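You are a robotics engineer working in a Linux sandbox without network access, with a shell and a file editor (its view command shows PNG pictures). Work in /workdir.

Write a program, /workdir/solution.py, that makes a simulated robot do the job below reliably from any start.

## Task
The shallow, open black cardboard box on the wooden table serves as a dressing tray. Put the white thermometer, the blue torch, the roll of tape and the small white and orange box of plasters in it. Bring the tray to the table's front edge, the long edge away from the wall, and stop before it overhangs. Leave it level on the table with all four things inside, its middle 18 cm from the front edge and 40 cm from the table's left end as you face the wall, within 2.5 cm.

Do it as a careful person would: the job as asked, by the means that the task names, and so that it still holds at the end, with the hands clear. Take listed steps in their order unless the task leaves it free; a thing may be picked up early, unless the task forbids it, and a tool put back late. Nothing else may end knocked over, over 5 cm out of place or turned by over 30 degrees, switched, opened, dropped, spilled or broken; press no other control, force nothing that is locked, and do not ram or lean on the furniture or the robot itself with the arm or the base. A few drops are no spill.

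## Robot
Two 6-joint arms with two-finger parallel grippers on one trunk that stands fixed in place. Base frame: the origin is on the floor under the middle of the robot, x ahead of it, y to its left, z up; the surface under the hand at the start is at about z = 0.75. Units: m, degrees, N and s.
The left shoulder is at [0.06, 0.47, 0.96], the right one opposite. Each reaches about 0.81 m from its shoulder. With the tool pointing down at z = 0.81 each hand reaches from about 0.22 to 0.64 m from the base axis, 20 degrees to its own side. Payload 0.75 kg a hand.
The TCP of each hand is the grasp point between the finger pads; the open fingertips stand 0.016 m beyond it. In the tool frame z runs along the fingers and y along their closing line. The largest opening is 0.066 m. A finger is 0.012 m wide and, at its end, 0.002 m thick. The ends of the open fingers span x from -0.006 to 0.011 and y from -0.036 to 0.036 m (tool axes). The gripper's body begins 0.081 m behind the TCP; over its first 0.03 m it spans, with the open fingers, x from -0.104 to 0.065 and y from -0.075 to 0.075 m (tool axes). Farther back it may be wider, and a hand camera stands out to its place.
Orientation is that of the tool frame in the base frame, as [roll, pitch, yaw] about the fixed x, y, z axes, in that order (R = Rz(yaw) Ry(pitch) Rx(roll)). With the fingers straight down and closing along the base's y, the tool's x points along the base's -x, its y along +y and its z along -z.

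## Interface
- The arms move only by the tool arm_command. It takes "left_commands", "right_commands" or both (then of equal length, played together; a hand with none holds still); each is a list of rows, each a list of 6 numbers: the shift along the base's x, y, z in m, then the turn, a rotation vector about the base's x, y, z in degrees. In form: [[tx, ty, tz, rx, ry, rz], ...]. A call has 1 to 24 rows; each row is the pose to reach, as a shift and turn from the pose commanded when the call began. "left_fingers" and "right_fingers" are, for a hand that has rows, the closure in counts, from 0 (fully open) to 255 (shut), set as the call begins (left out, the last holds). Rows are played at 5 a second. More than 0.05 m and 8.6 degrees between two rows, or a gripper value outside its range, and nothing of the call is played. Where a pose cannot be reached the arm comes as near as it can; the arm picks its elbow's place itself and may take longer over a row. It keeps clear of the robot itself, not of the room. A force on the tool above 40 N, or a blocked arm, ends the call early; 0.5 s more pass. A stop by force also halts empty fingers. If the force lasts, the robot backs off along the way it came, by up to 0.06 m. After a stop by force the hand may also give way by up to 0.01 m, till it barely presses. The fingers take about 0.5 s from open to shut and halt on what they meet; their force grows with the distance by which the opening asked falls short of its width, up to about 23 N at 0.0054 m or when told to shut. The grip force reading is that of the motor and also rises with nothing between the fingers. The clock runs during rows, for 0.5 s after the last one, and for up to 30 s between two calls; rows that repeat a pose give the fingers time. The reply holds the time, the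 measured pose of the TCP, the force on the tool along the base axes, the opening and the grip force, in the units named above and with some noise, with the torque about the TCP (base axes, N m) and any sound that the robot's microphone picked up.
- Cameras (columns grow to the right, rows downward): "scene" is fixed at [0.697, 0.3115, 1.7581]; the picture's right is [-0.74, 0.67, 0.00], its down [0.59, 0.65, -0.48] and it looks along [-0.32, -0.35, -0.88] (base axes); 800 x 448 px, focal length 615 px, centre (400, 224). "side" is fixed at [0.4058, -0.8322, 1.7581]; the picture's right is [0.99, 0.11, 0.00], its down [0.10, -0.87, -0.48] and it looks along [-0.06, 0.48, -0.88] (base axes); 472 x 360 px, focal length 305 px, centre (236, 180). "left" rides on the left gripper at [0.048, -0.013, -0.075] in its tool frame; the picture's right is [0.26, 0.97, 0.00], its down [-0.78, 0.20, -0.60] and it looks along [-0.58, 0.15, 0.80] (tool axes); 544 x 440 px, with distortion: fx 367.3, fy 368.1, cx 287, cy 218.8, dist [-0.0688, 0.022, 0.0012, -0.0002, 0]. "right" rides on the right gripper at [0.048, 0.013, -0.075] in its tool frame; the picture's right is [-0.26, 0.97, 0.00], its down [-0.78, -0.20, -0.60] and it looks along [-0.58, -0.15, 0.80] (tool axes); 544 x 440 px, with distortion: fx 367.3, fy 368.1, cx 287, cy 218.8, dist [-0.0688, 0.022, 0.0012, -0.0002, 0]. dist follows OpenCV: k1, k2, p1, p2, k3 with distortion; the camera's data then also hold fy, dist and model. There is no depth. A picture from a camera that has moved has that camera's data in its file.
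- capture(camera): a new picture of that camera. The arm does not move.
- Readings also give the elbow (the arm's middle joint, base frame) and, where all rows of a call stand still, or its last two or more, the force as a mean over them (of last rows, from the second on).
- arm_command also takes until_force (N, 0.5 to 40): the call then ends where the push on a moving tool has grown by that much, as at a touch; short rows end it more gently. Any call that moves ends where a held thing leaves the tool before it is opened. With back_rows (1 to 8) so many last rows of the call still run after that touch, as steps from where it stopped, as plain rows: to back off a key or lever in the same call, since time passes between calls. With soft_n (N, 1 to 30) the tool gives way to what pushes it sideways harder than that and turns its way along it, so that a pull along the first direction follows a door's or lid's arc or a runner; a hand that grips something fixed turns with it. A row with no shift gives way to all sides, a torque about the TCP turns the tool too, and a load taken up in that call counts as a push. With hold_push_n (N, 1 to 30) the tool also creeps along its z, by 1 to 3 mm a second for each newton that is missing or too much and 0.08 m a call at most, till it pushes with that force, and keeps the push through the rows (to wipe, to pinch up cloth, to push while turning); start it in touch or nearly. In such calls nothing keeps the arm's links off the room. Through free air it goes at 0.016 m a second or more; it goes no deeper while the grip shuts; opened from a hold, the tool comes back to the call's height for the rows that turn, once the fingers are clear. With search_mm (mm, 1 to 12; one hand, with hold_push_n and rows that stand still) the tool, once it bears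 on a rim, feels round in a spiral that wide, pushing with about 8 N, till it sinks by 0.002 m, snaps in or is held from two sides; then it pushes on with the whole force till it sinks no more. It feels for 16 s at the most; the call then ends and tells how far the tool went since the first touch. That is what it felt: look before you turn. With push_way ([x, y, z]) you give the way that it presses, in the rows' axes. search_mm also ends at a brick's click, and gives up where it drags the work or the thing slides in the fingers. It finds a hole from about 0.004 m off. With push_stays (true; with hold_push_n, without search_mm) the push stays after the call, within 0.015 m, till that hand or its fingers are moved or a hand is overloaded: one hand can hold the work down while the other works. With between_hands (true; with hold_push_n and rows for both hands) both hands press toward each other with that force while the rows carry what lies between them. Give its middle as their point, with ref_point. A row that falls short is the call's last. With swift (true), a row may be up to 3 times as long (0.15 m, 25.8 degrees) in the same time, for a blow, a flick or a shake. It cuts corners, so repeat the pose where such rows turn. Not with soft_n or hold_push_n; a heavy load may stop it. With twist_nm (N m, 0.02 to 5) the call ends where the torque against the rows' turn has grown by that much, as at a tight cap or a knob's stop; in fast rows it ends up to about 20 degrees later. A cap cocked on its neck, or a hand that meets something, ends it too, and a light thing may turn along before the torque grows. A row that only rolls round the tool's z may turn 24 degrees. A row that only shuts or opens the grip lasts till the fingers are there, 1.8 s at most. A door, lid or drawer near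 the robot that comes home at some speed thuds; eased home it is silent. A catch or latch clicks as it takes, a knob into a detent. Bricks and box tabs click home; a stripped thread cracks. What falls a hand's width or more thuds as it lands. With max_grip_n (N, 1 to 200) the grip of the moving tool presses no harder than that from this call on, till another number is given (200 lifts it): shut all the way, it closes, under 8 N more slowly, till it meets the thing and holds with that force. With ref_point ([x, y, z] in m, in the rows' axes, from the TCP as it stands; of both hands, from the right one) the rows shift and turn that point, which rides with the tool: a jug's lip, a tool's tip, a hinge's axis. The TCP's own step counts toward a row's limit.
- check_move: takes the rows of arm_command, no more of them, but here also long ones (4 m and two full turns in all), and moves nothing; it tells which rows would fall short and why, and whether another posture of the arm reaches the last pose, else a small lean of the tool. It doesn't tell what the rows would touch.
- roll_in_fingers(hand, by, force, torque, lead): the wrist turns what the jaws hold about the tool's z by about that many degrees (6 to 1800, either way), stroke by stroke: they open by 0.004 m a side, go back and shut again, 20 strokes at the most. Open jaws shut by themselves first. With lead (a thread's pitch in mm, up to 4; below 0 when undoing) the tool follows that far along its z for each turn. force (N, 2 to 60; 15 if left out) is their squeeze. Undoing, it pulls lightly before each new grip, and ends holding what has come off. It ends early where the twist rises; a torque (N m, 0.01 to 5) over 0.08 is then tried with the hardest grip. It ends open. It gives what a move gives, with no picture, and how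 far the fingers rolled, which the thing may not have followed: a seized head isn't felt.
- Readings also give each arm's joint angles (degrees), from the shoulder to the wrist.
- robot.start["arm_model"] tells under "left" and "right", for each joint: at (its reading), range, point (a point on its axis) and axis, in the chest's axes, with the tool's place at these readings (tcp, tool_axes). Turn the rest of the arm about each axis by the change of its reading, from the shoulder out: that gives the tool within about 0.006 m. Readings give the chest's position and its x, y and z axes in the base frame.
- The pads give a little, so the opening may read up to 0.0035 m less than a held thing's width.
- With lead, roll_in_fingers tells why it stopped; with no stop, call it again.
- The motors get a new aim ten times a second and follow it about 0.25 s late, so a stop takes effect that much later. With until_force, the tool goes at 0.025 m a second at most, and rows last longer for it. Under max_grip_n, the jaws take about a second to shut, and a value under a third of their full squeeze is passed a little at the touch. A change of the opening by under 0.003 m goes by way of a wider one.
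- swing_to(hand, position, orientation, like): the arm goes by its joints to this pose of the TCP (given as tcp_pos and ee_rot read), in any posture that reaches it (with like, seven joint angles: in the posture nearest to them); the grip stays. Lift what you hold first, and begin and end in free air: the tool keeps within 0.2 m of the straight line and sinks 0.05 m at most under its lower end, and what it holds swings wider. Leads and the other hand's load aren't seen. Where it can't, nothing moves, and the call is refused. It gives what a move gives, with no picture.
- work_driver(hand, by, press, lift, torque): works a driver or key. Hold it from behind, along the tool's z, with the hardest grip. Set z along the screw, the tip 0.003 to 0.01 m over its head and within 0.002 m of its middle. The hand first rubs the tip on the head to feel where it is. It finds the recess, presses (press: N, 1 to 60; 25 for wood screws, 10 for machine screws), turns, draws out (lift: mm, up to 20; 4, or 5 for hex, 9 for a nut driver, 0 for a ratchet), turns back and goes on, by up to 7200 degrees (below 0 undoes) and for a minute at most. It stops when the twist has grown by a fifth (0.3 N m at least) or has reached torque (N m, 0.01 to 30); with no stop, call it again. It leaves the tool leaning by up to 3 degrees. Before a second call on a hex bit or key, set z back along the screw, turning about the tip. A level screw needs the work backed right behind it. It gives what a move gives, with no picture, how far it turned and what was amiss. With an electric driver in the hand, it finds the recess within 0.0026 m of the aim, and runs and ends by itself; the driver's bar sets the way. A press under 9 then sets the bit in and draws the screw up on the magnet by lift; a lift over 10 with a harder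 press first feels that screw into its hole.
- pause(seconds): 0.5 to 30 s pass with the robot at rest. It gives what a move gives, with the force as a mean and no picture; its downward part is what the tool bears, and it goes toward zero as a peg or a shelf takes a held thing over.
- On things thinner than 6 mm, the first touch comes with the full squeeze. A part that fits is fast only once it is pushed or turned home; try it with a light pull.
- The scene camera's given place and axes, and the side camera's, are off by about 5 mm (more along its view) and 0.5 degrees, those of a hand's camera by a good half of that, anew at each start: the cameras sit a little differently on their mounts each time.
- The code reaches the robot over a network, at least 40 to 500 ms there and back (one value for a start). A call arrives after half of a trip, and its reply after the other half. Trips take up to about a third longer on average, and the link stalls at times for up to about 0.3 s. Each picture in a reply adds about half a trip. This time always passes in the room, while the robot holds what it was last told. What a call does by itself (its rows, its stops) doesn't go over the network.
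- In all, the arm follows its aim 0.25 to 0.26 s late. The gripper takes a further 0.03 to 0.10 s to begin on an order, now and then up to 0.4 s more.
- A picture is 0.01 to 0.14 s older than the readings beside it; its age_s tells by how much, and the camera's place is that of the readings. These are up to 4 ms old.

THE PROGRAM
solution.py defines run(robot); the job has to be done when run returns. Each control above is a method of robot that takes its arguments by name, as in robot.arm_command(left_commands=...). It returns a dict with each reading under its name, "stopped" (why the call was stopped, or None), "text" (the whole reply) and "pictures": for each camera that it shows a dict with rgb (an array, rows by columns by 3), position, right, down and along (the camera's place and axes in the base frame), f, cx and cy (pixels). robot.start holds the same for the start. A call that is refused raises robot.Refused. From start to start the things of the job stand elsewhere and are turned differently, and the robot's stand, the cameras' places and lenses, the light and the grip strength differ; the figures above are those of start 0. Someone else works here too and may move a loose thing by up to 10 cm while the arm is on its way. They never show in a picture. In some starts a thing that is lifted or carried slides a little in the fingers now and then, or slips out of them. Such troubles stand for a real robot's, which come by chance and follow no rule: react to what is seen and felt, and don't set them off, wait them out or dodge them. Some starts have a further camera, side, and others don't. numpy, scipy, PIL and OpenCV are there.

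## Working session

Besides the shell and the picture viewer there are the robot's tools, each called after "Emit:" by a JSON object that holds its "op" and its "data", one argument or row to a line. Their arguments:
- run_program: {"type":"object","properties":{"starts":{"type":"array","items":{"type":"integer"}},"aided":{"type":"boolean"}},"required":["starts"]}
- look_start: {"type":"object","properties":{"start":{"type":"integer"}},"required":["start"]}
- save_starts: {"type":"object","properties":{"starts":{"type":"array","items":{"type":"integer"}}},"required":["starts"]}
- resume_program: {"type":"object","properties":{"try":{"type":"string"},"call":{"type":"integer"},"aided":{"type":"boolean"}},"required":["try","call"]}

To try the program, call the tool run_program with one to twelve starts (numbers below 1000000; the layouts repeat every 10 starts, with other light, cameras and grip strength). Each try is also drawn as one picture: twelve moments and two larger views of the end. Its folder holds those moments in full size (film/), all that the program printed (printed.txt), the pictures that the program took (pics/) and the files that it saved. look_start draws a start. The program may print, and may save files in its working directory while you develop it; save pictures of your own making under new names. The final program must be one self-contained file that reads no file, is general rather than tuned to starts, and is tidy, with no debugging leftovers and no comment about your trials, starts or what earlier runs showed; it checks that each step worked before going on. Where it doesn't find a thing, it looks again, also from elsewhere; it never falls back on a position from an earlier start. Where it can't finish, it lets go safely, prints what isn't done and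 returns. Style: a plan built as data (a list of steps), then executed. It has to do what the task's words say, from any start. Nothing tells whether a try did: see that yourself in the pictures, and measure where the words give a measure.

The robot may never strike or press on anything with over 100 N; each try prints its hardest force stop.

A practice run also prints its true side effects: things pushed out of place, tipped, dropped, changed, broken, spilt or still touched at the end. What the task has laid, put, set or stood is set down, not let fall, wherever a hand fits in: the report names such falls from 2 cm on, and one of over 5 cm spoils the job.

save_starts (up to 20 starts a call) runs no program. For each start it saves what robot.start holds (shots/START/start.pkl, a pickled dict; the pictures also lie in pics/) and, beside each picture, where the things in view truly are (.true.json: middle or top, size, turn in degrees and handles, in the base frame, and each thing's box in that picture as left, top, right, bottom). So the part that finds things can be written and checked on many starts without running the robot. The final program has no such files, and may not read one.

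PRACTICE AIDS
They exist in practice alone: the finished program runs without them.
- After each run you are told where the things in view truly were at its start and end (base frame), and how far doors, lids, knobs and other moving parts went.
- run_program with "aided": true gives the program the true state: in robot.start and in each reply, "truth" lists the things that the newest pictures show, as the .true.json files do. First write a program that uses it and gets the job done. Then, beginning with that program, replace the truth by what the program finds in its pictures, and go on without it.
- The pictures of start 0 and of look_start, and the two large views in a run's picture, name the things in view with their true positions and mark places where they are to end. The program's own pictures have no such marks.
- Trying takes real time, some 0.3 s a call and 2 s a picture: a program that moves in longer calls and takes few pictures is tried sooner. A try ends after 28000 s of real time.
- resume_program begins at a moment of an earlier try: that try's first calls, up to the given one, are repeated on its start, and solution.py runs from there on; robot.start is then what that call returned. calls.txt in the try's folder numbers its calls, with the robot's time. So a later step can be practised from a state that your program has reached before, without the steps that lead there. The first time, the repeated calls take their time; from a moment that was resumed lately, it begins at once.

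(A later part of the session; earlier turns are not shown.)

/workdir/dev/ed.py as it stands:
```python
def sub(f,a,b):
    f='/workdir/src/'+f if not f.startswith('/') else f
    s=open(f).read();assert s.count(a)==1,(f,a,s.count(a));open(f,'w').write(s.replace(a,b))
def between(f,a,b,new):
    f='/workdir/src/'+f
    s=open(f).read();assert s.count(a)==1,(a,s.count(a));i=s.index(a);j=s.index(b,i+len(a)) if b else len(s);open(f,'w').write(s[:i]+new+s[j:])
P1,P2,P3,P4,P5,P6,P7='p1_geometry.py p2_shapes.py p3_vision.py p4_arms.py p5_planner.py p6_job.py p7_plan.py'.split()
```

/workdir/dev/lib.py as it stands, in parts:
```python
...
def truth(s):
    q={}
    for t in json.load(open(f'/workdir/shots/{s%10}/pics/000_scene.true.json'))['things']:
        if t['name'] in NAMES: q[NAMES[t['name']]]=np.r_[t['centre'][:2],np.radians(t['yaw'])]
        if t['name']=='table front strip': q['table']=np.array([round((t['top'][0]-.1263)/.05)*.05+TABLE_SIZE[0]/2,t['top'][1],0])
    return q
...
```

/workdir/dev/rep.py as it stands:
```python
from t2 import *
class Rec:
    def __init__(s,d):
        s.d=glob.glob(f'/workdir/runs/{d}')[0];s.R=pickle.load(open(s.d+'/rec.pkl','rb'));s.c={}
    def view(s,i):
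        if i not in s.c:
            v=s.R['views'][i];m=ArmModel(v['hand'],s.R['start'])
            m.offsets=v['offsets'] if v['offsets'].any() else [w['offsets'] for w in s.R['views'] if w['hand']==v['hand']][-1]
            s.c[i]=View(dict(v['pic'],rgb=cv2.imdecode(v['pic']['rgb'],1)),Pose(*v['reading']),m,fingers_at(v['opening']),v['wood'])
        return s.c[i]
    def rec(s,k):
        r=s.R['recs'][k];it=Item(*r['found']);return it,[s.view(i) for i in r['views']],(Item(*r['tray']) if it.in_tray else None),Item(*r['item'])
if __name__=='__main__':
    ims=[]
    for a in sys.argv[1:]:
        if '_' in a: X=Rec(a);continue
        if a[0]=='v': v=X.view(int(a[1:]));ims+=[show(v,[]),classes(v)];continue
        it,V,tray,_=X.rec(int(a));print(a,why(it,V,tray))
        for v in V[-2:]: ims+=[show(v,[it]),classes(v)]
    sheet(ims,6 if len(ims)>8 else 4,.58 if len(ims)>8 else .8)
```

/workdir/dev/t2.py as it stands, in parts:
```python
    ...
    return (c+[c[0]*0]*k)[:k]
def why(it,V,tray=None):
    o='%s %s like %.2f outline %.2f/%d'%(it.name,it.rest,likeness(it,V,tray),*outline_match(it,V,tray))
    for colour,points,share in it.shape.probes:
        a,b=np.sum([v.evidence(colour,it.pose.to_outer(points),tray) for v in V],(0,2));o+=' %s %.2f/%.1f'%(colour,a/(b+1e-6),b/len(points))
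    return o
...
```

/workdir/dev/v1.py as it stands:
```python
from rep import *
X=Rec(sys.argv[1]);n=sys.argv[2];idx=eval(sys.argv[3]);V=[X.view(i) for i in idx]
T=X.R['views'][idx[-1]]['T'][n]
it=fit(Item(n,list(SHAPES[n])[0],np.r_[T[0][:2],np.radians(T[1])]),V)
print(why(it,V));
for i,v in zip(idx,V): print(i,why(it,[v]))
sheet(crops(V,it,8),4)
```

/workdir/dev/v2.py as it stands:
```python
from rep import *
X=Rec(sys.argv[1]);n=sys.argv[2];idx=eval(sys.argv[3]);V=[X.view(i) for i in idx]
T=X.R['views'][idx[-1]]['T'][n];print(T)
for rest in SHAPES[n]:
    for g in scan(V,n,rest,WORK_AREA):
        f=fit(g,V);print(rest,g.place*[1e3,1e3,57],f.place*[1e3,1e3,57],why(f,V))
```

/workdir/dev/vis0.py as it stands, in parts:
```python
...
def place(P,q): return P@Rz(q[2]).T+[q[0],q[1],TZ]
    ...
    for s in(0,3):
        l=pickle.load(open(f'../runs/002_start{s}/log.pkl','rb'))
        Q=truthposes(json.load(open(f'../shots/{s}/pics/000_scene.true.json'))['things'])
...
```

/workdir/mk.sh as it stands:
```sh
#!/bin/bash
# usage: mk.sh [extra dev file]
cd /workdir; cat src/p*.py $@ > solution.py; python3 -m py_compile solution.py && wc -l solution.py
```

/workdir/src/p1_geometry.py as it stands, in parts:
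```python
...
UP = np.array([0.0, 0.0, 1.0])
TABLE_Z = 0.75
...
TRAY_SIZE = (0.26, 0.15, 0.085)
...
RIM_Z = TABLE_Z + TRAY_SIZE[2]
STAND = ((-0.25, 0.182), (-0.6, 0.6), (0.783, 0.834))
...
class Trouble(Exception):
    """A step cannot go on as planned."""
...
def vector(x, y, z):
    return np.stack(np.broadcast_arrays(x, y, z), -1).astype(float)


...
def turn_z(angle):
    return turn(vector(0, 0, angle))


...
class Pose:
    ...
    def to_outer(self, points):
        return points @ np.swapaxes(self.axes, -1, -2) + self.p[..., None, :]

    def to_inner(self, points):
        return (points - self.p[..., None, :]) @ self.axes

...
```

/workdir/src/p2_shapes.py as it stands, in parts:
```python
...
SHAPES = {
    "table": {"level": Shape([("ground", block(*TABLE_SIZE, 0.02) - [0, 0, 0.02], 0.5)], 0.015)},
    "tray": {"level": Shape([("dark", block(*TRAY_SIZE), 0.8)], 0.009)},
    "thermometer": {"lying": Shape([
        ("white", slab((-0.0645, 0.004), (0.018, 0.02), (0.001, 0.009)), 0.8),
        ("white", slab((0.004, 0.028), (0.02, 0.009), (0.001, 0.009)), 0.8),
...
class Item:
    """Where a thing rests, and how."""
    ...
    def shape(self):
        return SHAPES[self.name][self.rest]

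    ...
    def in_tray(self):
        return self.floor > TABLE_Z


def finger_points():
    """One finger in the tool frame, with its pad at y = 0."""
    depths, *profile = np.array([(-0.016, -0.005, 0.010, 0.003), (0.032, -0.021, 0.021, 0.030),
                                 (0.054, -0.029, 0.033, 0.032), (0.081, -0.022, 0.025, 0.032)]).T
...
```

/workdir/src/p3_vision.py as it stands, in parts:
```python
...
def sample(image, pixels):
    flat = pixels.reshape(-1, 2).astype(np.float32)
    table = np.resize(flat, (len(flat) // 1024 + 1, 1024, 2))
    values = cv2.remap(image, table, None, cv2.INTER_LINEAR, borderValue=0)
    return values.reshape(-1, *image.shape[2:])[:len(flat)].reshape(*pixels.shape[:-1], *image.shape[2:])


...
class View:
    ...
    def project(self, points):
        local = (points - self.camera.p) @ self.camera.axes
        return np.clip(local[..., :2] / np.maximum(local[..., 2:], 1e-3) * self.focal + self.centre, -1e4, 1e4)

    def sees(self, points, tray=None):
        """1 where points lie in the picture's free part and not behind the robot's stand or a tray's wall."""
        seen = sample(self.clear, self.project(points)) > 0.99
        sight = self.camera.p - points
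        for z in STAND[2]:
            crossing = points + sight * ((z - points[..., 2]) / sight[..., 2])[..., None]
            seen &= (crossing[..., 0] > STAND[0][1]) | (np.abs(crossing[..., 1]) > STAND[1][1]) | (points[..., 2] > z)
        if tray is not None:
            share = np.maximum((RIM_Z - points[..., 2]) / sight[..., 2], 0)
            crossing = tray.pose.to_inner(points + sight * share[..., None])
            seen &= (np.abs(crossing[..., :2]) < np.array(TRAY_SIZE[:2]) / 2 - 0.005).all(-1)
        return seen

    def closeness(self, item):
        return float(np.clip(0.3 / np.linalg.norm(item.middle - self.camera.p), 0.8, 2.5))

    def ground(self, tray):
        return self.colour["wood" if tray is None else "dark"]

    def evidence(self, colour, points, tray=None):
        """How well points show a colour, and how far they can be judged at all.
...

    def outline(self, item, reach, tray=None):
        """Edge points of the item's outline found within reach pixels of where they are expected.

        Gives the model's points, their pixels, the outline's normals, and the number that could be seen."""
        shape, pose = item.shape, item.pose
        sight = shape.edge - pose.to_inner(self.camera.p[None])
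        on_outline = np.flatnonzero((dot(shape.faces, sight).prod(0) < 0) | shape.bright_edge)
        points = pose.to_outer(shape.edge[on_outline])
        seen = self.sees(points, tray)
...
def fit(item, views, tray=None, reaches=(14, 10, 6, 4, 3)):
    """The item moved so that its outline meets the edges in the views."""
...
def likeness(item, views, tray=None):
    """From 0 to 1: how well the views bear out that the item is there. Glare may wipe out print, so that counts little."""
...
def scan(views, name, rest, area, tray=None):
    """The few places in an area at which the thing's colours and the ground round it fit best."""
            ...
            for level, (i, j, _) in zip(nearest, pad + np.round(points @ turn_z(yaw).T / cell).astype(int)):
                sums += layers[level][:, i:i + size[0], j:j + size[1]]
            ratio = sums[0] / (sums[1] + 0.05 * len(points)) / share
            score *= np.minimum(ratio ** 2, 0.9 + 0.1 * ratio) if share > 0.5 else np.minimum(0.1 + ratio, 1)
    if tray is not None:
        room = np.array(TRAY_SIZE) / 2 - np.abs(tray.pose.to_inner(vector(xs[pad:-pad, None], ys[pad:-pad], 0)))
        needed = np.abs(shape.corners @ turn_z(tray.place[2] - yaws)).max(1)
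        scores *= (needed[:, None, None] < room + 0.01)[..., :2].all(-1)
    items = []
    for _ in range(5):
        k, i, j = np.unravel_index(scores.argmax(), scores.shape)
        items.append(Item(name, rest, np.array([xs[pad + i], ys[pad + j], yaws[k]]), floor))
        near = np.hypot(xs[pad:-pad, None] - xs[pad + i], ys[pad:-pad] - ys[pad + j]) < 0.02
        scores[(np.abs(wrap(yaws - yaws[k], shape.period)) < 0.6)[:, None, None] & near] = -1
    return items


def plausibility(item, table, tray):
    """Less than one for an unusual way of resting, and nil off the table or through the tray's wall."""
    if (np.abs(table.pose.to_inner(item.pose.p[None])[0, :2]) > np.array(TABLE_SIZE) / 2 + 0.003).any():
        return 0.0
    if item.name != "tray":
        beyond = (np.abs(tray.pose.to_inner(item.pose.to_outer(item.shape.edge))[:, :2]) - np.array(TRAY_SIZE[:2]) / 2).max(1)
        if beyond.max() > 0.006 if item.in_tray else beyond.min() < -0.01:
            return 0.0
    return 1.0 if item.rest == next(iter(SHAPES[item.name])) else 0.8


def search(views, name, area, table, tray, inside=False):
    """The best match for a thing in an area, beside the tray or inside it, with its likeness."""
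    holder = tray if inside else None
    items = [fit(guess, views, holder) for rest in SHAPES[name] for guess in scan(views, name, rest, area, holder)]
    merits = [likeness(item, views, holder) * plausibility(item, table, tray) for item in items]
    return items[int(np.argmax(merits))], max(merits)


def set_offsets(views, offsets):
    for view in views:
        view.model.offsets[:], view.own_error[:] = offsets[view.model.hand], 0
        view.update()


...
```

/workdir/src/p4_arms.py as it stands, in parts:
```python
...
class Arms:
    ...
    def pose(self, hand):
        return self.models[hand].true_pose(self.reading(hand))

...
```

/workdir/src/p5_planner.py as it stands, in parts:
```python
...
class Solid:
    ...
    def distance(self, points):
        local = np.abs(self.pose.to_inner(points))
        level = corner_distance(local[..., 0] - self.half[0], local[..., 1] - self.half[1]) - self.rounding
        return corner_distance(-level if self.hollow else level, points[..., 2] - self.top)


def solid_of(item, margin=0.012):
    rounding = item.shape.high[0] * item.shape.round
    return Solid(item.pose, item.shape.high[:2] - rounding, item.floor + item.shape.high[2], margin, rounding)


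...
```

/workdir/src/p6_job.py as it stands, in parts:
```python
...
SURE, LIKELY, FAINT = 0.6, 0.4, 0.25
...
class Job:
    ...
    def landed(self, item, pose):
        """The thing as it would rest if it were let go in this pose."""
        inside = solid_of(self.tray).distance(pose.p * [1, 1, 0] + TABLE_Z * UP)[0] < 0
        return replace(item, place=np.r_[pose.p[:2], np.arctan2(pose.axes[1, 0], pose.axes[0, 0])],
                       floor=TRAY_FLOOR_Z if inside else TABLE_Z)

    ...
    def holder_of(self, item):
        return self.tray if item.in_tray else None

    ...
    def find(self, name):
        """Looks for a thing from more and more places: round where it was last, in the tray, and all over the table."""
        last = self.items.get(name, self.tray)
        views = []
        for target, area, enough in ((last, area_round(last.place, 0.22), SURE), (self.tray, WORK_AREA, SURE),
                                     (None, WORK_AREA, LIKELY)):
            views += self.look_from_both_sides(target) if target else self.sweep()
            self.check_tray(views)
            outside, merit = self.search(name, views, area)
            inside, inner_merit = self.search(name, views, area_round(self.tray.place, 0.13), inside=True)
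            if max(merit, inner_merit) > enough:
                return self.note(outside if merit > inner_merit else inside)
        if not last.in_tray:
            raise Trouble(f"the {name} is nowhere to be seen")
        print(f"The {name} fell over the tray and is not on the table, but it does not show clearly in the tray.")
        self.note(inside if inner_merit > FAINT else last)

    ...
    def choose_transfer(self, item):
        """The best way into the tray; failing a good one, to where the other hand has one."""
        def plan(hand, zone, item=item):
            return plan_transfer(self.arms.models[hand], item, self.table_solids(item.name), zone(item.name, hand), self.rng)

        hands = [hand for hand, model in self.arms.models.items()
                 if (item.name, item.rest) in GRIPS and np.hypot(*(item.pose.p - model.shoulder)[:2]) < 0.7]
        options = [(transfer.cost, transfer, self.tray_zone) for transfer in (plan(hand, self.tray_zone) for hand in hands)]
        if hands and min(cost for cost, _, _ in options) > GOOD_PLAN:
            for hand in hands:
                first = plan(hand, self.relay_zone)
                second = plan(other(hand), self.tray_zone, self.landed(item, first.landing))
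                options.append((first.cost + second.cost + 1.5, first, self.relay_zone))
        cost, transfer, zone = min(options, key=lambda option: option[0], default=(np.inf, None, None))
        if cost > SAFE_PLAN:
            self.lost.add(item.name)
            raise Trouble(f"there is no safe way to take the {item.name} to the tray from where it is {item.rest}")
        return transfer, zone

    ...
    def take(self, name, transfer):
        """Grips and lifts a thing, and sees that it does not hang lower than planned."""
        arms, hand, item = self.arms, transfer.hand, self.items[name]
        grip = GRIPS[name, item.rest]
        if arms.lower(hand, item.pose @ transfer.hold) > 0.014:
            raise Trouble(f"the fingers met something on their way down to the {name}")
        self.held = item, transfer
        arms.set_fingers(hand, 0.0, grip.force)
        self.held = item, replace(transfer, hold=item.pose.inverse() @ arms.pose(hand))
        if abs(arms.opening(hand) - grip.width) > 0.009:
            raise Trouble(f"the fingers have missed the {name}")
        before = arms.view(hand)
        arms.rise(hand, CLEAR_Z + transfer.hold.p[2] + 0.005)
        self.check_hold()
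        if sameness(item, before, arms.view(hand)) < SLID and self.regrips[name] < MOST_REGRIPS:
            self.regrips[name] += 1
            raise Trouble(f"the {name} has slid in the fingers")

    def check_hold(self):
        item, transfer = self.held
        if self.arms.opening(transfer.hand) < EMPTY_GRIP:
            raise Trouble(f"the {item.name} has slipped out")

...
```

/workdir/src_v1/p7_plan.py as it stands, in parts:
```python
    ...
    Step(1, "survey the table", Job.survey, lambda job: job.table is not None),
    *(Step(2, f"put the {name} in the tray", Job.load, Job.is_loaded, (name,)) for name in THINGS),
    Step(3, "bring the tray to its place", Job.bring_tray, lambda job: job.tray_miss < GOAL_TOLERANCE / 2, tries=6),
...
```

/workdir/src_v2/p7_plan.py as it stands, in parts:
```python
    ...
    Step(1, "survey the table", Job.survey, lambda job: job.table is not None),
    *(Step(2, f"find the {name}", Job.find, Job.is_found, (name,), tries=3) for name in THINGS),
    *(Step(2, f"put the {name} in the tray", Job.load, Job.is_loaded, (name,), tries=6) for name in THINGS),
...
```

```bash
cd /workdir/dev; python3 v1.py 018_start49 plasters '[14,15,16,17,32,33,34,35]'; ls -t /workdir/*.png /tmp/*.png 2>/dev/null | head -3
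```

```text
plasters standing like 0.50 outline 0.66/175 solid 0.93/4.0 white 0.98/3.9 pink 0.18/3.9 ground 0.28/3.1
14 plasters standing like 0.37 outline 0.51/34 solid 0.92/1.0 white 0.98/1.0 pink 0.19/1.0 ground 0.33/0.7
15 plasters standing like 0.00 outline 0.00/0 solid 0.00/0.0 white 0.00/0.0 pink 0.00/0.0 ground 0.00/0.0
16 plasters standing like 0.31 outline 0.68/49 solid 0.94/1.0 white 0.97/1.0 pink 0.17/1.0 ground 0.20/0.8
17 plasters standing like 0.00 outline 0.36/4 solid 0.00/0.0 white 0.00/0.0 pink 0.00/0.0 ground 0.76/0.1
32 plasters standing like 0.37 outline 0.51/34 solid 0.90/1.0 white 0.98/1.0 pink 0.18/1.0 ground 0.33/0.7
33 plasters standing like 0.00 outline 0.00/0 solid 0.00/0.0 white 0.00/0.0 pink 0.00/0.0 ground 0.00/0.0
34 plasters standing like 0.33 outline 0.71/51 solid 0.94/1.0 white 0.97/1.0 pink 0.16/1.0 ground 0.21/0.8
35 plasters standing like 0.00 outline 0.27/3 solid 0.00/0.0 white 0.00/0.0 pink 0.00/0.0 ground 0.97/0.0
/workdir/m0.png
/workdir/m1.png
```

View /workdir/m0.png

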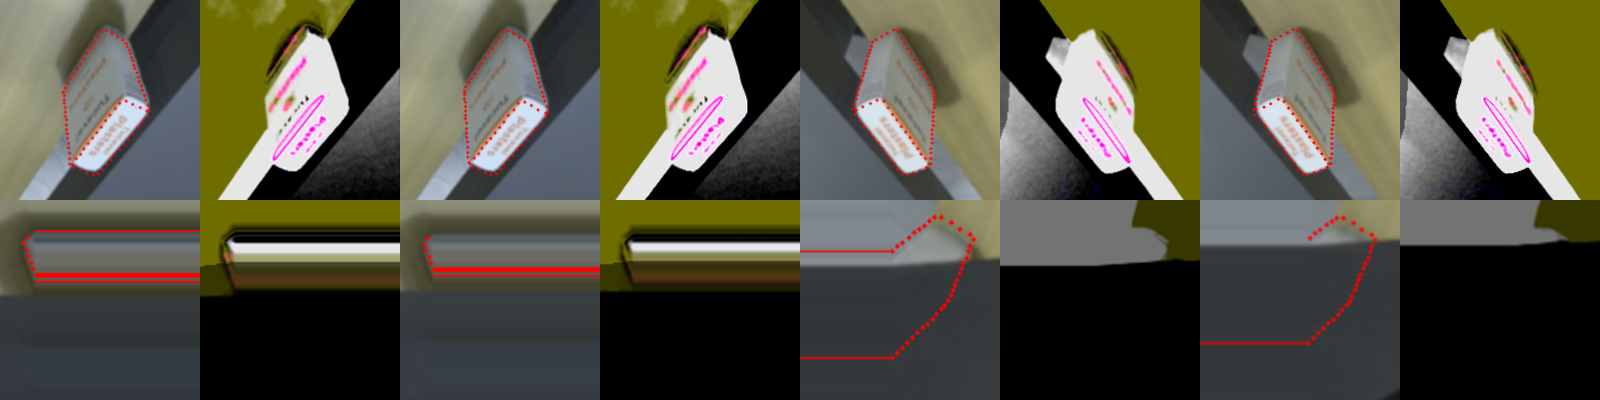

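```bash
cd /workdir; rm -rf src_v3; cp -r src src_v3; cat dev/ed.py; ls runs/*/rec.pkl | wc -l; nproc; grep -n "likeness(\|evidence(\|scan(\|outline_match(\|holder_of" src/*.py | cut -c1-190
```

```text
def sub(f,a,b):
    f='/workdir/src/'+f if not f.startswith('/') else f
    s=open(f).read();assert s.count(a)==1,(f,a,s.count(a));open(f,'w').write(s.replace(a,b))
def between(f,a,b,new):
    f='/workdir/src/'+f
    s=open(f).read();assert s.count(a)==1,(a,s.count(a));i=s.index(a);j=s.index(b,i+len(a)) if b else len(s);open(f,'w').write(s[:i]+new+s[j:])
P1,P2,P3,P4,P5,P6,P7='p1_geometry.py p2_shapes.py p3_vision.py p4_arms.py p5_planner.py p6_job.py p7_plan.py'.split()
70
2
src/p3_vision.py:86:    def evidence(self, colour, points, tray=None):
src/p3_vision.py:194:def outline_match(item, views, tray=None):
src/p3_vision.py:205:def likeness(item, views, tray=None):
src/p3_vision.py:207:    merit = outline_match(item, views, tray)[0]
src/p3_vision.py:209:        shown, weight = np.sum([view.evidence(colour, item.pose.to_outer(points), tray) for view in views], (0, 2))
src/p3_vision.py:232:        wood, weight = np.sum([view.evidence("wood", points) for view in views], 0)
src/p3_vision.py:239:def scan(views, name, rest, area, tray=None):
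src/p3_vision.py:254:            sums = np.sum([view.evidence(colour, vector(xs[:, None], ys, floor + levels[level]), tray) for view in views], 0)
src/p3_vision.py:289:    items = [fit(guess, views, holder) for rest in SHAPES[name] for guess in scan(views, name, rest, area, holder)]
src/p3_vision.py:290:    merits = [likeness(item, views, holder) * plausibility(item, table, tray) for item in items]
src/p3_vision.py:310:        merit = min(outline_match(table, views)[0], likeness(tray, views))
src/p6_job.py:81:    def holder_of(self, item):
src/p6_job.py:162:        found = fit(item, views, self.holder_of(item))
src/p6_job.py:163:        merit = likeness(found, views, self.holder_of(item))
src/p6_job.py:258:        if outline_match(near, views)[0] < 0.3 or apart(near, item) > 0.012:
```

```bash
cd /workdir/dev; ls ../runs/*/rec.pkl | sed 's#../runs/##;s#/rec.pkl##' | cut -c1-3 | uniq -c; time (ls -d ../runs/01[2-8]_*/rec.pkl | sed 's#../runs/##;s#/rec.pkl##' | xargs -P $(nproc) -n 2 python3 allrec.py 2>&1 | sort > /tmp/before.txt); cat /tmp/before.txt | grep '|' | cut -c1-220
```

```text
      1 008
      9 009
      1 010
      9 011
     12 012
      6 013
      3 015
     12 016
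      5 017
     12 018
012_start20 | S:plast/stan e3 m0.48
012_start30 | S:plast/stan e2 m0.48 | r25:plast*/stan e4>4 m0.28>0.28
012_start31 | r24:plast*/stan e4>4 m0.35>0.35
013_start35 | S:torch/lyin e10 m0.50
015_start105 | S:torch/lyin e7 m0.51
015_start107 | r29:plast*/stan e7>7 m0.43>0.43
016_start38 | r32:plast/stan e24>5 m0.41>0.67 | r36:plast/stan e24>5 m0.47>0.67
016_start39 | r18:plast/stan e149>4 m0.65>0.57
016_start40 | S:plast/stan e2 m0.59
016_start48 | r28:plast/stan e36>7 m0.40>0.66 | r31:plast/stan e27>7 m0.39>0.66 | r34:plast/stan e24>7 m0.45>0.67
016_start49 | S:plast/lyin e488 m0.22
017_start50 | S:plast/stan e1 m0.51
017_start55 | S:torch/lyin e13 m0.52
018_start46 | r30:plast*/stan e1>1 m0.34>0.34
018_start49 | S:plast/on e e620 m0.34
real	2m45.511s
user	5m11.427s
sys	0m3.637s
```

```bash
cd /workdir/dev; cat > /tmp/e1.py <<'EOF'
import sys; sys.path.insert(0,'/workdir/dev')
from ed import *
sub(P2,'''        return self.floor > TABLE_Z
''','''        return self.floor > TABLE_Z

    def overhang(self, points):
        """How far points lie outside the thing's rectangle as seen from above; negative within it."""
        return (np.abs(self.pose.to_inner(points)[..., :2]) - self.shape.high[:2]).max(-1)
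''')
between(P3,'    def sees(self','    def closeness','''    def crossing(self, points, z):
        """Where the lines of sight through points meet the level z."""
        sight = self.camera.p - points
        return points + sight * ((z - points[..., 2]) / sight[..., 2])[..., None]

    def sees(self, points, tray=None):
        """True where points lie in the picture's free part and not behind the robot's stand or a tray's wall."""
        seen = sample(self.clear, self.project(points)) > 0.99
        for z in STAND[2]:
            crossing = self.crossing(points, z)
            seen &= (crossing[..., 0] > STAND[0][1]) | (np.abs(crossing[..., 1]) > STAND[1][1]) | (points[..., 2] > z)
        if tray is not None:
            seen &= tray.overhang(self.crossing(points, np.maximum(points[..., 2], RIM_Z))) < -0.005
        return seen

''')
between(P3,'    def evidence(self','    def outline(self','''    def evidence(self, colour, points, table=None, tray=None):
        """How well points show a colour, and how far they can be judged at all.

        On the table anything dark may be hiding a thing, and past its edge no ground shows; in the tray dark is the ground."""
        pixels = self.project(points)
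        weight = self.sees(points, tray).astype(np.float32)
        if tray is None and colour != "dark":
            weight *= 1 - 0.8 * sample(self.colour["dark"], pixels)
        if tray is None and colour == "ground":
            backdrop = self.crossing(points, TABLE_Z)
            weight *= self.sees(backdrop) & (table.overhang(backdrop) < 0)
        shown = sample(self.colour.get(colour, self.ground(tray)), pixels)
        return np.minimum(1 - shown if colour == "solid" else shown, weight), weight

''')
sub(P3,'def likeness(item, views, tray=None):','def likeness(item, views, table, tray=None):')
sub(P3,'item.pose.to_outer(points), tray) for view','item.pose.to_outer(points), table, tray) for view')
sub(P3,'def scan(views, name, rest, area, tray=None):','def scan(views, name, rest, area, table, tray=None):')
sub(P3,'''            sums = np.sum([view.evidence(colour, vector(xs[:, None], ys, floor + levels[level]), tray) for view in views], 0)
''','''            grid = vector(xs[:, None], ys, floor + levels[level])
            sums = np.sum([view.evidence(colour, grid, table, tray) for view in views], 0)
''')
between(P3,'def plausibility','def set_offsets','''def plausibility(item, table, tray):
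    """Less than one for an unusual way of resting, and nil off the table or through the tray's wall or the robot's stand."""
    edge = item.pose.to_outer(item.shape.edge)
    if table.overhang(item.pose.p[None])[0] > 0.003 or ((edge[:, 0] < STAND[0][1] - 0.01) & (edge[:, 2] > STAND[2][0])).any():
        return 0.0
    if item.name != "tray" and (tray.overhang(edge).max() > 0.006 if item.in_tray else tray.overhang(edge).min() < -0.01):
        return 0.0
    return 1.0 if item.rest == next(iter(SHAPES[item.name])) else 0.8


def search(views, name, area, table, tray, inside=False):
    """The best match for a thing in an area, beside the tray or inside it, with its likeness."""
    holder = tray if inside else None
    items = [fit(guess, views, holder) for rest in SHAPES[name] for guess in scan(views, name, rest, area, table, holder)]
    merits = [likeness(item, views, table, holder) * plausibility(item, table, tray) for item in items]
    return items[int(np.argmax(merits))], max(merits)


''')
sub(P3,'likeness(tray, views))','likeness(tray, views, table))')
sub(P6,'likeness(found, views, self.holder_of(item))','likeness(found, views, self.table, self.holder_of(item))')
sub(P6,'''        inside = solid_of(self.tray).distance(pose.p * [1, 1, 0] + TABLE_Z * UP)[0] < 0
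''','''        inside = self.tray.overhang(pose.p[None])[0] < 0
''')
EOF
python3 /tmp/e1.py
python3 - <<'EOF'
import re
s=open('/workdir/dev/t2.py').read()
s=s.replace("def why(it,V,tray=None):","TB={}\ndef why(it,V,tray=None):").replace("likeness(it,V,tray)","likeness(it,V,TB['t'],tray)").replace("it.pose.to_outer(points),tray)","it.pose.to_outer(points),TB['t'],tray)")
open('/workdir/dev/t2.py','w').write(s)
s=open('/workdir/dev/rep.py').read()
s=s.replace("s.c={}\n","s.c={};TB['t']=Item('table','level',truth(int(s.d.split('start')[-1]))['table'])\n",1)
open('/workdir/dev/rep.py','w').write(s)
s=open('/workdir/dev/v2.py').read()
s=s.replace("WORK_AREA)","WORK_AREA,TB['t'])")
open('/workdir/dev/v2.py','w').write(s)
EOF
python3 v2.py 018_start49 plasters 'list(range(10))'; python3 v2.py 018_start49 plasters '[14,15,16,17]' | head -6;  python3 v2.py 016_start49 plasters 'list(range(10))' | head -6
```

```text
(array([ 0.2, -0. ,  0.8]), 88.0, 21.7, 0)
standing [208.  -33.   82.1] [206.9 -26.8  87.2] plasters standing like 0.67 outline 0.67/176 solid 0.90/3.9 white 0.96/2.8 pink 0.19/2.8 ground 0.84/1.3
standing [205.  -12.   59.7] [198.1 -25.3  62.4] plasters standing like 0.38 outline 0.38/79 solid 0.95/3.6 white 0.91/1.7 pink 0.12/1.7 ground 0.74/0.9
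standing [205.  -42.  119.4] [197.6 -29.2 111.9] plasters standing like 0.39 outline 0.39/76 solid 0.96/3.4 white 0.87/1.6 pink 0.20/1.6 ground 0.85/0.9
standing [205.  -54.   74.6] [202.4 -61.4  79.5] plasters standing like 0.35 outline 0.35/78 solid 0.90/3.1 white 0.86/1.9 pink 0.12/1.9 ground 0.79/1.1
standing [196.  -42.  156.7] [182.9 -47.2 174.4] plasters standing like 0.53 outline 0.53/81 solid 0.96/2.1 white 0.83/1.0 pink 0.10/1.0 ground 0.74/1.0
on edge [382.  330.  171.6] [372.2 331.9 179.6] plasters on edge like 0.09 outline 0.09/23 solid 1.00/4.6 white 0.96/4.4 ground 1.00/0.2
on edge [355.  330.  171.6] [351.6 331.6 179.4] plasters on edge like 0.10 outline 0.10/24 solid 1.00/4.4 white 0.96/4.1 ground 1.00/0.2
on edge [403.  330.  171.6] [410.1 330.9 177.6] plasters on edge like 0.11 outline 0.11/29 solid 1.00/4.6 white 0.95/4.3 ground 1.00/0.2
on edge [391.  345.  119.4] [389.6 347.  125.5] plasters on edge like 0.16 outline 0.16/45 solid 0.96/4.2 white 0.92/4.0 ground 0.99/0.5
on edge [334.  330.  171.6] [334.4 331.6 179.4] plasters on edge like 0.11 outline 0.11/25 solid 1.00/3.9 white 0.95/3.5 ground 1.00/0.2
lying [427.  348.  111.9] [430.8 349.6 106.6] plasters lying like 0.16 outline 0.16/51 solid 0.98/4.0 white 0.96/3.9 ground 0.98/1.0
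lying [433. 339.   0.] [438.3 335.3   0.6] plasters lying like 0.40 outline 0.40/140 solid 0.97/3.7 white 0.95/3.6 ground 0.98/1.2
lying [448.  348.  111.9] [455.3 352.1  92. ] plasters lying like 0.35 outline 0.35/108 solid 0.98/3.9 white 0.94/3.6 ground 1.00/1.0
lying [412. 342.   0.] [410.5 335.    0.4] plasters lying like 0.35 outline 0.35/133 solid 0.97/4.6 white 0.96/4.4 ground 0.95/1.3
lying [391.  339.  171.6] [401.4 334.8 179.7] plasters lying like 0.34 outline 0.34/127 solid 0.97/4.6 white 0.94/4.4 ground 0.90/1.3
(array([ 0.2, -0. ,  0.8]), 88.0, 60.2, 0)
standing [205.  -27.   89.5] [204.4 -26.9  87.5] plasters standing like 0.65 outline 0.65/89 solid 0.94/2.0 white 0.98/2.0 pink 0.22/2.0 ground 0.72/0.4
standing [196.  -24.  149.2] [197.1 -24.6 150.8] plasters standing like 0.31 outline 0.31/39 solid 0.91/1.8 white 0.86/1.5 pink 0.33/1.5 ground 0.85/0.6
standing [196.  -45.  156.7] [187.2 -38.7 156.6] plasters standing like 0.27 outline 0.27/32 solid 0.98/1.5 white 0.72/1.2 pink 0.20/1.2 ground 0.67/0.4
standing [202.  -42.   22.4] [198.6 -44.8  37.5] plasters standing like 0.25 outline 0.25/32 solid 0.90/1.7 white 0.79/1.3 pink 0.37/1.3 ground 0.73/0.5
standing [205. -48.  97.] [203.2 -48.5  87. ] plasters standing like 0.36 outline 0.36/49 solid 0.94/1.9 white 0.86/1.6 pink 0.19/1.6 ground 0.74/0.5
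(array([ 0.2, -0. ,  0.8]), 88.0, 21.9, 0)
standing [208.  -21.   82.1] [207.3 -26.8  87. ] plasters standing like 0.64 outline 0.64/173 solid 0.89/3.9 white 0.96/2.9 pink 0.18/2.9 ground 0.85/1.3
standing [208.  -42.   89.5] [207.2 -28.1  87.4] plasters standing like 0.63 outline 0.63/170 solid 0.89/3.9 white 0.95/2.9 pink 0.19/2.9 ground 0.85/1.3
standing [193.  -33.  141.8] [186.2 -35.8 150.5] plasters standing like 0.33 outline 0.39/59 solid 0.98/2.5 white 0.91/1.1 pink 0.09/1.1 ground 0.73/1.0
standing [190.  -12.  134.3] [190.6  -7.9 124.5] plasters standing like 0.34 outline 0.34/58 solid 0.96/2.8 white 0.84/1.2 pink 0.10/1.2 ground 0.62/0.7
standing [202.  -24.   44.8] [199.5 -26.8  58.5] plasters standing like 0.30 outline 0.30/65 solid 0.94/3.6 white 0.86/1.9 pink 0.17/1.9 ground 0.76/1.1
```

```bash
cd /workdir/dev; cat > /tmp/e2.py <<'EOF'
import sys; sys.path.insert(0,'/workdir/dev')
from ed import *
between(P3,'''    if tray is not None:
        room =''','    items = []','''    places = vector(xs[pad:-pad, None], ys[pad:-pad], 0)
    scores *= table.overhang(places) < 0.003
    if tray is not None:
        room = np.array(TRAY_SIZE) / 2 - np.abs(tray.pose.to_inner(places))
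        needed = np.abs(shape.corners @ turn_z(tray.place[2] - yaws)).max(1)
        scores *= (needed[:, None, None] < room + 0.01)[..., :2].all(-1)
''')
sub(P3,'''        items.append(Item(name, rest, np.array([xs[pad + i], ys[pad + j], yaws[k]]), floor))
        near = np.hypot(xs[pad:-pad, None] - xs[pad + i], ys[pad:-pad] - ys[pad + j]) < 0.02
''','''        items.append(Item(name, rest, np.r_[places[i, j, :2], yaws[k]], floor))
        near = np.linalg.norm(places - places[i, j], axis=-1) < 0.02
''')
EOF
python3 /tmp/e2.py;  python3 v2.py 018_start49 plasters 'list(range(10))'; time (ls -d ../runs/01[2-8]_*/rec.pkl | sed 's#../runs/##;s#/rec.pkl##' | xargs -P $(nproc) -n 2 python3 allrec.py 2>&1 | sort > /tmp/after.txt); cat /tmp/after.txt | grep '|' | cut -c1-220
```

```text
(array([ 0.2, -0. ,  0.8]), 88.0, 21.7, 0)
standing [208.  -33.   82.1] [206.9 -26.8  87.2] plasters standing like 0.67 outline 0.67/176 solid 0.90/3.9 white 0.96/2.8 pink 0.19/2.8 ground 0.84/1.3
standing [205.  -12.   59.7] [198.1 -25.3  62.4] plasters standing like 0.38 outline 0.38/79 solid 0.95/3.6 white 0.91/1.7 pink 0.12/1.7 ground 0.74/0.9
standing [205.  -42.  119.4] [197.6 -29.2 111.9] plasters standing like 0.39 outline 0.39/76 solid 0.96/3.4 white 0.87/1.6 pink 0.20/1.6 ground 0.85/0.9
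standing [205.  -54.   74.6] [202.4 -61.4  79.5] plasters standing like 0.35 outline 0.35/78 solid 0.90/3.1 white 0.86/1.9 pink 0.12/1.9 ground 0.79/1.1
standing [202.  -12.  104.5] [207.1 -25.3  89.4] plasters standing like 0.64 outline 0.64/173 solid 0.89/4.0 white 0.96/2.7 pink 0.19/2.7 ground 0.83/1.3
on edge [685.  300.   14.9] [680.9 300.2  15.3] plasters on edge like 0.20 outline 0.20/16 solid 0.87/1.2 white 1.00/0.8 ground 0.99/0.4
on edge [715.  297.    7.5] [719.7 312.1  -0.4] plasters on edge like 0.36 outline 0.36/25 solid 1.00/0.9 white 1.00/0.6 ground 0.97/0.2
on edge [205.  291.   29.8] [201.3 288.6  33.6] plasters on edge like 0.14 outline 0.14/17 solid 0.94/1.7 white 0.93/0.8 ground 0.95/0.3
on edge [235.  300.   22.4] [234.6 297.3  20.1] plasters on edge like 0.12 outline 0.12/22 solid 0.84/2.5 white 0.80/1.9 ground 0.98/0.5
on edge [199.  -45.   74.6] [198.7 -46.   78.1] plasters on edge like 0.35 outline 0.35/106 solid 0.91/3.4 white 0.90/2.8 ground 0.84/1.3
lying [208.  300.   37.3] [200.9 296.5  41.9] plasters lying like 0.14 outline 0.14/24 solid 0.92/2.1 white 0.85/1.5 ground 0.96/0.6
lying [199.  282.   52.2] [196.4 287.7  50.7] plasters lying like 0.18 outline 0.18/31 solid 0.90/1.8 white 0.84/1.4 ground 0.97/0.6
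lying [ 547.  -576.    59.7] [ 555.6 -563.4   62.8] plasters lying like 0.23 outline 0.41/39 solid 0.98/0.9 white 0.98/0.8 ground 0.32/1.0
lying [229.  300.   14.9] [223.9 293.9   0.1] plasters lying like 0.09 outline 0.09/20 solid 0.60/2.9 white 0.62/2.4 ground 0.94/1.0
lying [697.   15.  119.4] [696.1  11.2 120.1] plasters lying like 0.28 outline 0.28/51 solid 0.81/2.2 white 0.75/2.2 ground 0.61/2.0
012_start30 | r25:plast*/stan e4>4 m0.28>0.28
012_start31 | r24:plast*/stan e4>4 m0.35>0.35
013_start35 | S:torch/lyin e10 m0.50
015_start105 | S:torch/lyin e7 m0.51
015_start107 | r29:plast*/stan e7>7 m0.43>0.43
016_start38 | r32:plast/stan e24>5 m0.41>0.67 | r36:plast/stan e24>5 m0.47>0.67
016_start39 | r18:plast/stan e149>4 m0.65>0.77
016_start48 | r28:plast/stan e36>7 m0.40>0.66 | r31:plast/stan e27>7 m0.39>0.66 | r34:plast/stan e24>7 m0.45>0.67
017_start55 | S:torch/lyin e13 m0.52
018_start46 | r30:plast*/stan e1>1 m0.34>0.34
real	3m25.811s
user	6m28.104s
sys	0m3.927s
```

```bash
cd /workdir/dev; cat > /tmp/e3.py <<'EOF'
import sys; sys.path.insert(0,'/workdir/dev')
from ed import *
sub(P6,'''            raise Trouble(f"the {name} is nowhere to be seen")
        print(f"The {name} fell over the tray and is not on the table, but it does not show clearly in the tray.")
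''','''            if merit > FAINT:
                self.items[name] = outside
            raise Trouble(f"no picture shows the {name} clearly")
        print(f"The {name} left the hand over the tray and cannot be seen on the table, nor clearly in the tray.")
''')
sub(P6,'f"there is no safe way to take the {item.name} to the tray from where it is {item.rest}"','f"there is no safe way to take the {item.name} ({item.rest}) to the tray"')
sub(P6,'the {name} has slid in the fingers','the {name} slid in the fingers')
sub(P6,'the {item.name} has slipped out','the {item.name} slipped out')
sub(P7,', (name,), tries=3)',', (name,))')
EOF
python3 /tmp/e3.py; cd ../runs; ls | wc -l; grep -H -i "left the tool\|slipped\|slid " */printed.txt | cut -c1-200; echo; ls 018_start107; cat 018_start107/printed.txt | tail
```

```text
95
010_start18/printed.txt:put the torch in the tray: a move was stopped (stopped in row 10 (left hand): the held thing left the tool; the commanded pose is now the measured one)
012_start25/printed.txt:put the plasters in the tray: a move was stopped (stopped in row 3 (right hand): the held thing left the tool; the commanded pose is now the measured one)
014_start105/printed.txt:put the torch in the tray: a move was stopped (stopped in row 10 (left hand): the held thing left the tool; the commanded pose is now the measured one)
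014_start105/printed.txt:put the torch in the tray: a move was stopped (stopped in row 10 (left hand): the held thing left the tool; the commanded pose is now the measured one)
014_start107/printed.txt:put the thermometer in the tray: a move was stopped (stopped in row 9 (left hand): the held thing left the tool; the commanded pose is now the measured one)
014_start109/printed.txt:put the torch in the tray: a move was stopped (stopped in row 8 (left hand): the held thing left the tool; the commanded pose is now the measured one)
016_start46/printed.txt:put the torch in the tray: a move was stopped (stopped in row 10 (left hand): the held thing left the tool; the commanded pose is now the measured one)
016_start47/printed.txt:put the torch in the tray: a move was stopped (stopped in row 13 (left hand): the held thing left the tool; the commanded pose is now the measured one)
016_start49/printed.txt:put the torch in the tray: a move was stopped (stopped in row 9 (left hand): the held thing left the tool; the commanded pose is now the measured one)
018_start107/printed.txt:put the thermometer in the tray: a move was stopped (stopped in row 9 (left hand): the held thing left the tool; the commanded pose is now the measured one)
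018_start18/printed.txt:put the torch in the tray: the torch has slid in the fingers
018_start18/printed.txt:put the plasters in the tray: the plasters has slid in the fingers
018_start47/printed.txt:put the plasters in the tray: the plasters has slid in the fingers

calls.txt
film
film.png
log.txt
pics
printed.txt
rec.pkl
solution.py
put the thermometer in the tray: a move was stopped (stopped in row 9 (left hand): the held thing left the tool; the commanded pose is now the measured one)
Done: all four things are in the tray, and the tray is at its place.
```

```bash
cd /workdir/runs; grep -v ' mv ' 012_start25/log.txt | grep -B14 -A22 'STOPPED' | cut -c1-170; cat 012_start25/printed.txt; for d in 016_start46 016_start47 016_start49 018_start107; do echo $d; grep -v ' mv ' $d/log.txt | grep -B6 -A8 'STOPPED' | cut -c1-170; done
```

```text
 315.0 #200    fingers l 66 -> 66.3 N 0.1
 318.1 #204    rec19 [32, 33] tape/lyin*(525,61,83) -> tape/lyin*(528,60,81) 0.69 true(524,59,766,178,t0)
 318.1 #204    plan right tray_zone c0.9 al4 h84 pit-27/0 gap13/12 plast/stan*(456,-12,86) tilt0 lift3
 318.1 #204 > aim plasters
 331.8 #210    rec20 [34, 35] tray/leve(491,66,90) -> tray/leve(488,70,89) 0.92 true(485,72,792,-90,t0)
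 331.8 #210    rec21 [34] plast/stan(407,-116,86) -> plast/stan(406,-119,86) 0.83 true(406,-116,802,-94,t0)
 334.3 #211    fingers r 51 -> 51.0 N 0.1
 338.5 #215    rec22 [36] plast/stan(406,-119,86) -> plast/stan(406,-118,86) 0.81 true(406,-116,802,-94,t0)
 338.5 #215 > take plasters
 346.9 #222    lower left -1.3 err [-2.   0.3 -1.3] 0.6 F [-10.  -8.   4.]
 351.1 #223    fingers r 0 -> 25.0 N 9.5
 355.1 #225 > set_down plasters
 358.8 #228    rec23 [37] tray/leve(491,66,90) -> tray/leve(489,71,90) 0.90 true(485,72,792,-90,t0)
 358.8 #228    held expected [448.8 -19.8 951.8] 86 true(448,-14,931,-94,t5)
 361.9 #231 STOPPED stopped in row 3 (right hand): the held thing left the tool; the commanded pose is now the measured one
 363.6 #231 TROUBLE put the plasters in the tray a move was stopped (stopped in row 3 (right hand): the held thing left the tool; the commanded pose is now the measured o
 363.6 #231 > let_go
 367.6 #233    fingers r 51 -> 50.2 N 0.1
 367.6 #233 > find plasters
 369.2 #234    fingers r 66 -> 66.0 N 0.1
 384.7 #244    rec24 [38, 39, 40, 41] tray/leve(491,66,90) -> tray/leve(488,71,90) 0.86 true(485,72,792,-90,t0)
 384.7 #244      search 4 plast/lyin(681,88,61) 0.22
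 384.7 #244      search 4 plast/stan*(459,-4,86) 0.76
 384.7 #244 > measure_tray
 397.5 #253    rec25 [42, 43, 44, 45] tray/leve(491,66,90) -> tray/leve(488,71,90) 0.88 true(485,72,792,-90,t0)
 397.5 #253    tray miss 163 goal [375.1 -45.7 750. ]
 397.5 #253    pull c0.5 left [414.4  59.7 825.2] [-112.9 -117.     0. ]
 397.5 #253    pull c2.9 right [512.1 -57.3 823.9] [-112.9 -117.     0. ]
 404.6 #255    fingers l 28 -> 28.4 N 0.1
 411.9 #260    rec26 [46] tray/leve(488,71,90) -> tray/leve(487,72,90) 0.84 true(485,72,792,-90,t0)
 419.9 #267    lower left 0.3 err [ 1.3 -1.1  0.3] 0.3 F [-2.  2.  4.]
 423.0 #268    fingers l 0 -> 2.4 N 20.6
 440.1 #279    fingers l 28 -> 28.5 N 0.1
 443.9 #281 > measure_tray
 455.6 #288    fingers l 66 -> 66.0 N 0.1
 459.8 #292    rec27 [47, 48, 49, 50] tray/leve(375,-46,90) -> tray/leve(375,-43,90) 0.90 true(374,-44,792,-90,t0)
 459.8 #292    tray miss 2 goal [375.1 -45.7 750. ]
put the plasters in the tray: a move was stopped (stopped in row 3 (right hand): the held thing left the tool; the commanded pose is now the measured one)
Done: all four things are in the tray, and the tray is at its place.
016_start46
 184.1 #120    rec11 [22] torch/lyin(396,335,-49) -> torch/lyin(397,335,-49) 0.86 true(397,334,767,-49,t2)
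 186.5 #121    fingers l 59 -> 59.6 N 0.1
 191.2 #125    rec12 [24] torch/lyin(397,335,-49) -> torch/lyin(399,333,-49) 0.85 true(397,334,767,-49,t2)
 191.2 #125 > take torch
 200.7 #134    lower left 1.2 err [ 1.4 -0.2  1.2] 0.4 F [ 2. -0.  6.]
 204.2 #135    fingers l 0 -> 28.3 N 19.3
 204.2 #136 STOPPED stopped in row 10 (left hand): the held thing left the tool; the commanded pose is now the measured one
 207.0 #136 TROUBLE put the torch in the tray a move was stopped (stopped in row 10 (left hand): the held thing left the tool; the commanded pose is now the measured one)
 207.0 #136 > let_go
 211.7 #138    fingers l 59 -> 58.9 N 0.1
 214.2 #140 > find torch
 215.7 #141    fingers l 66 -> 65.8 N 0.0
 228.0 #150    rec13 [25, 26, 27, 28] tray/leve(532,70,90) -> tray/leve(533,69,90) 0.86 true(532,69,792,-90,t0)
 228.0 #150      search 4 torch/lyin(387,343,-48) 0.78
 228.0 #150      search 4 torch/lyin*(532,82,95) 0.07
016_start47
 201.3 #139 > set_down torch
 205.7 #142      search 1 tray/leve(577,4,17) 0.31
 205.7 #142    rec13 [25] tray/leve(518,96,90) -> tray/leve(577,4,17) 0.31 true(605,78,792,-71,t0)
 205.7 #142    held expected [511.8  51.3 912. ] 0 true(495,35,862,-21,t62)
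 210.5 #146    lower left 91.2 err [ 4.2 -4.9 91.1] 2.2 F [ 4. -6. 14.]
 210.5 #146 > let_go
 216.2 #151 STOPPED stopped in row 13 (left hand): the held thing left the tool; the commanded pose is now the measured one
 219.5 #151 TROUBLE put the torch in the tray a move was stopped (stopped in row 13 (left hand): the held thing left the tool; the commanded pose is now the measured one)
 219.5 #151 > let_go
 223.3 #153    fingers l 55 -> 55.3 N 0.1
 223.3 #153 > find torch
 224.7 #154    fingers l 66 -> 66.0 N 0.1
 239.2 #164      search 4 tray/leve(613,84,111) 0.82
 239.2 #164    rec14 [26, 27, 28, 29] tray/leve(518,96,90) -> tray/leve(613,84,111) 0.82 true(610,79,792,-70,t0)
 239.2 #164      search 4 torch/lyin(242,148,-10) 0.61
016_start49
 118.9 #83    rec7 [20] torch/lyin(298,239,38) -> torch/lyin(299,240,38) 0.86 true(300,240,767,38,t2)
 120.7 #84    fingers l 53 -> 53.2 N 0.1
 125.2 #88    rec8 [22] torch/lyin(299,240,38) -> torch/lyin(298,240,38) 0.78 true(300,240,767,38,t2)
 125.2 #88 > take torch
 133.7 #97    lower left -0.9 err [-0.4  1.3 -0.9] 0.6 F [-4.  6.  6.]
 136.9 #98    fingers l 0 -> 28.4 N 17.2
 136.9 #99 STOPPED stopped in row 9 (left hand): the held thing left the tool; the commanded pose is now the measured one
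 139.3 #99 TROUBLE put the torch in the tray a move was stopped (stopped in row 9 (left hand): the held thing left the tool; the commanded pose is now the measured one)
 139.3 #99 > let_go
 142.8 #101    fingers l 53 -> 52.9 N 0.1
 145.4 #103 > find torch
 146.9 #104    fingers l 66 -> 65.5 N 0.0
 159.0 #113    rec9 [23, 24, 25, 26] tray/leve(500,-15,90) -> tray/leve(499,-15,91) 0.92 true(501,-13,792,-90,t0)
 159.0 #113      search 4 torch/lyin(292,243,40) 0.67
 159.0 #113      search 4 torch/lyin*(477,17,-89) 0.08
018_start107
 117.5 #78    rec6 [18] therm/lyin(263,-9,111) -> therm/lyin(263,-3,111) 0.89 true(263,-10,755,111,t0)
 120.0 #79    fingers l 47 -> 47.0 N 0.1
 126.0 #84    rec7 [20] therm/lyin(263,-3,111) -> therm/lyin(263,-2,111) 0.00 true(263,-10,755,111,t0)
 126.0 #84 > take thermometer
 132.5 #90    lower left 1.7 err [-0.7  0.9  1.7] 0.3 F [-9. 21.  6.]
 135.9 #91    fingers l 0 -> 19.1 N 12.7
 137.4 #94 STOPPED stopped in row 9 (left hand): the held thing left the tool; the commanded pose is now the measured one
 141.2 #94 TROUBLE put the thermometer in the tray a move was stopped (stopped in row 9 (left hand): the held thing left the tool; the commanded pose is now the measured 
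 141.2 #94 > let_go
 145.2 #96    fingers l 47 -> 46.4 N 0.0
 147.4 #98 > find thermometer
 148.9 #99    fingers l 66 -> 65.5 N 0.1
 160.0 #108    rec8 [22, 23, 24, 25] tray/leve(518,97,90) -> tray/leve(517,97,90) 0.91 true(516,90,792,-90,t0)
 160.0 #108      search 4 therm/lyin(241,-20,123) 0.86
 160.0 #108      search 4 therm/lyin*(388,-33,0) 0.00
```

```bash
cd /workdir; ./mk.sh dev/dbg.py
```

```text
1529 solution.py
```

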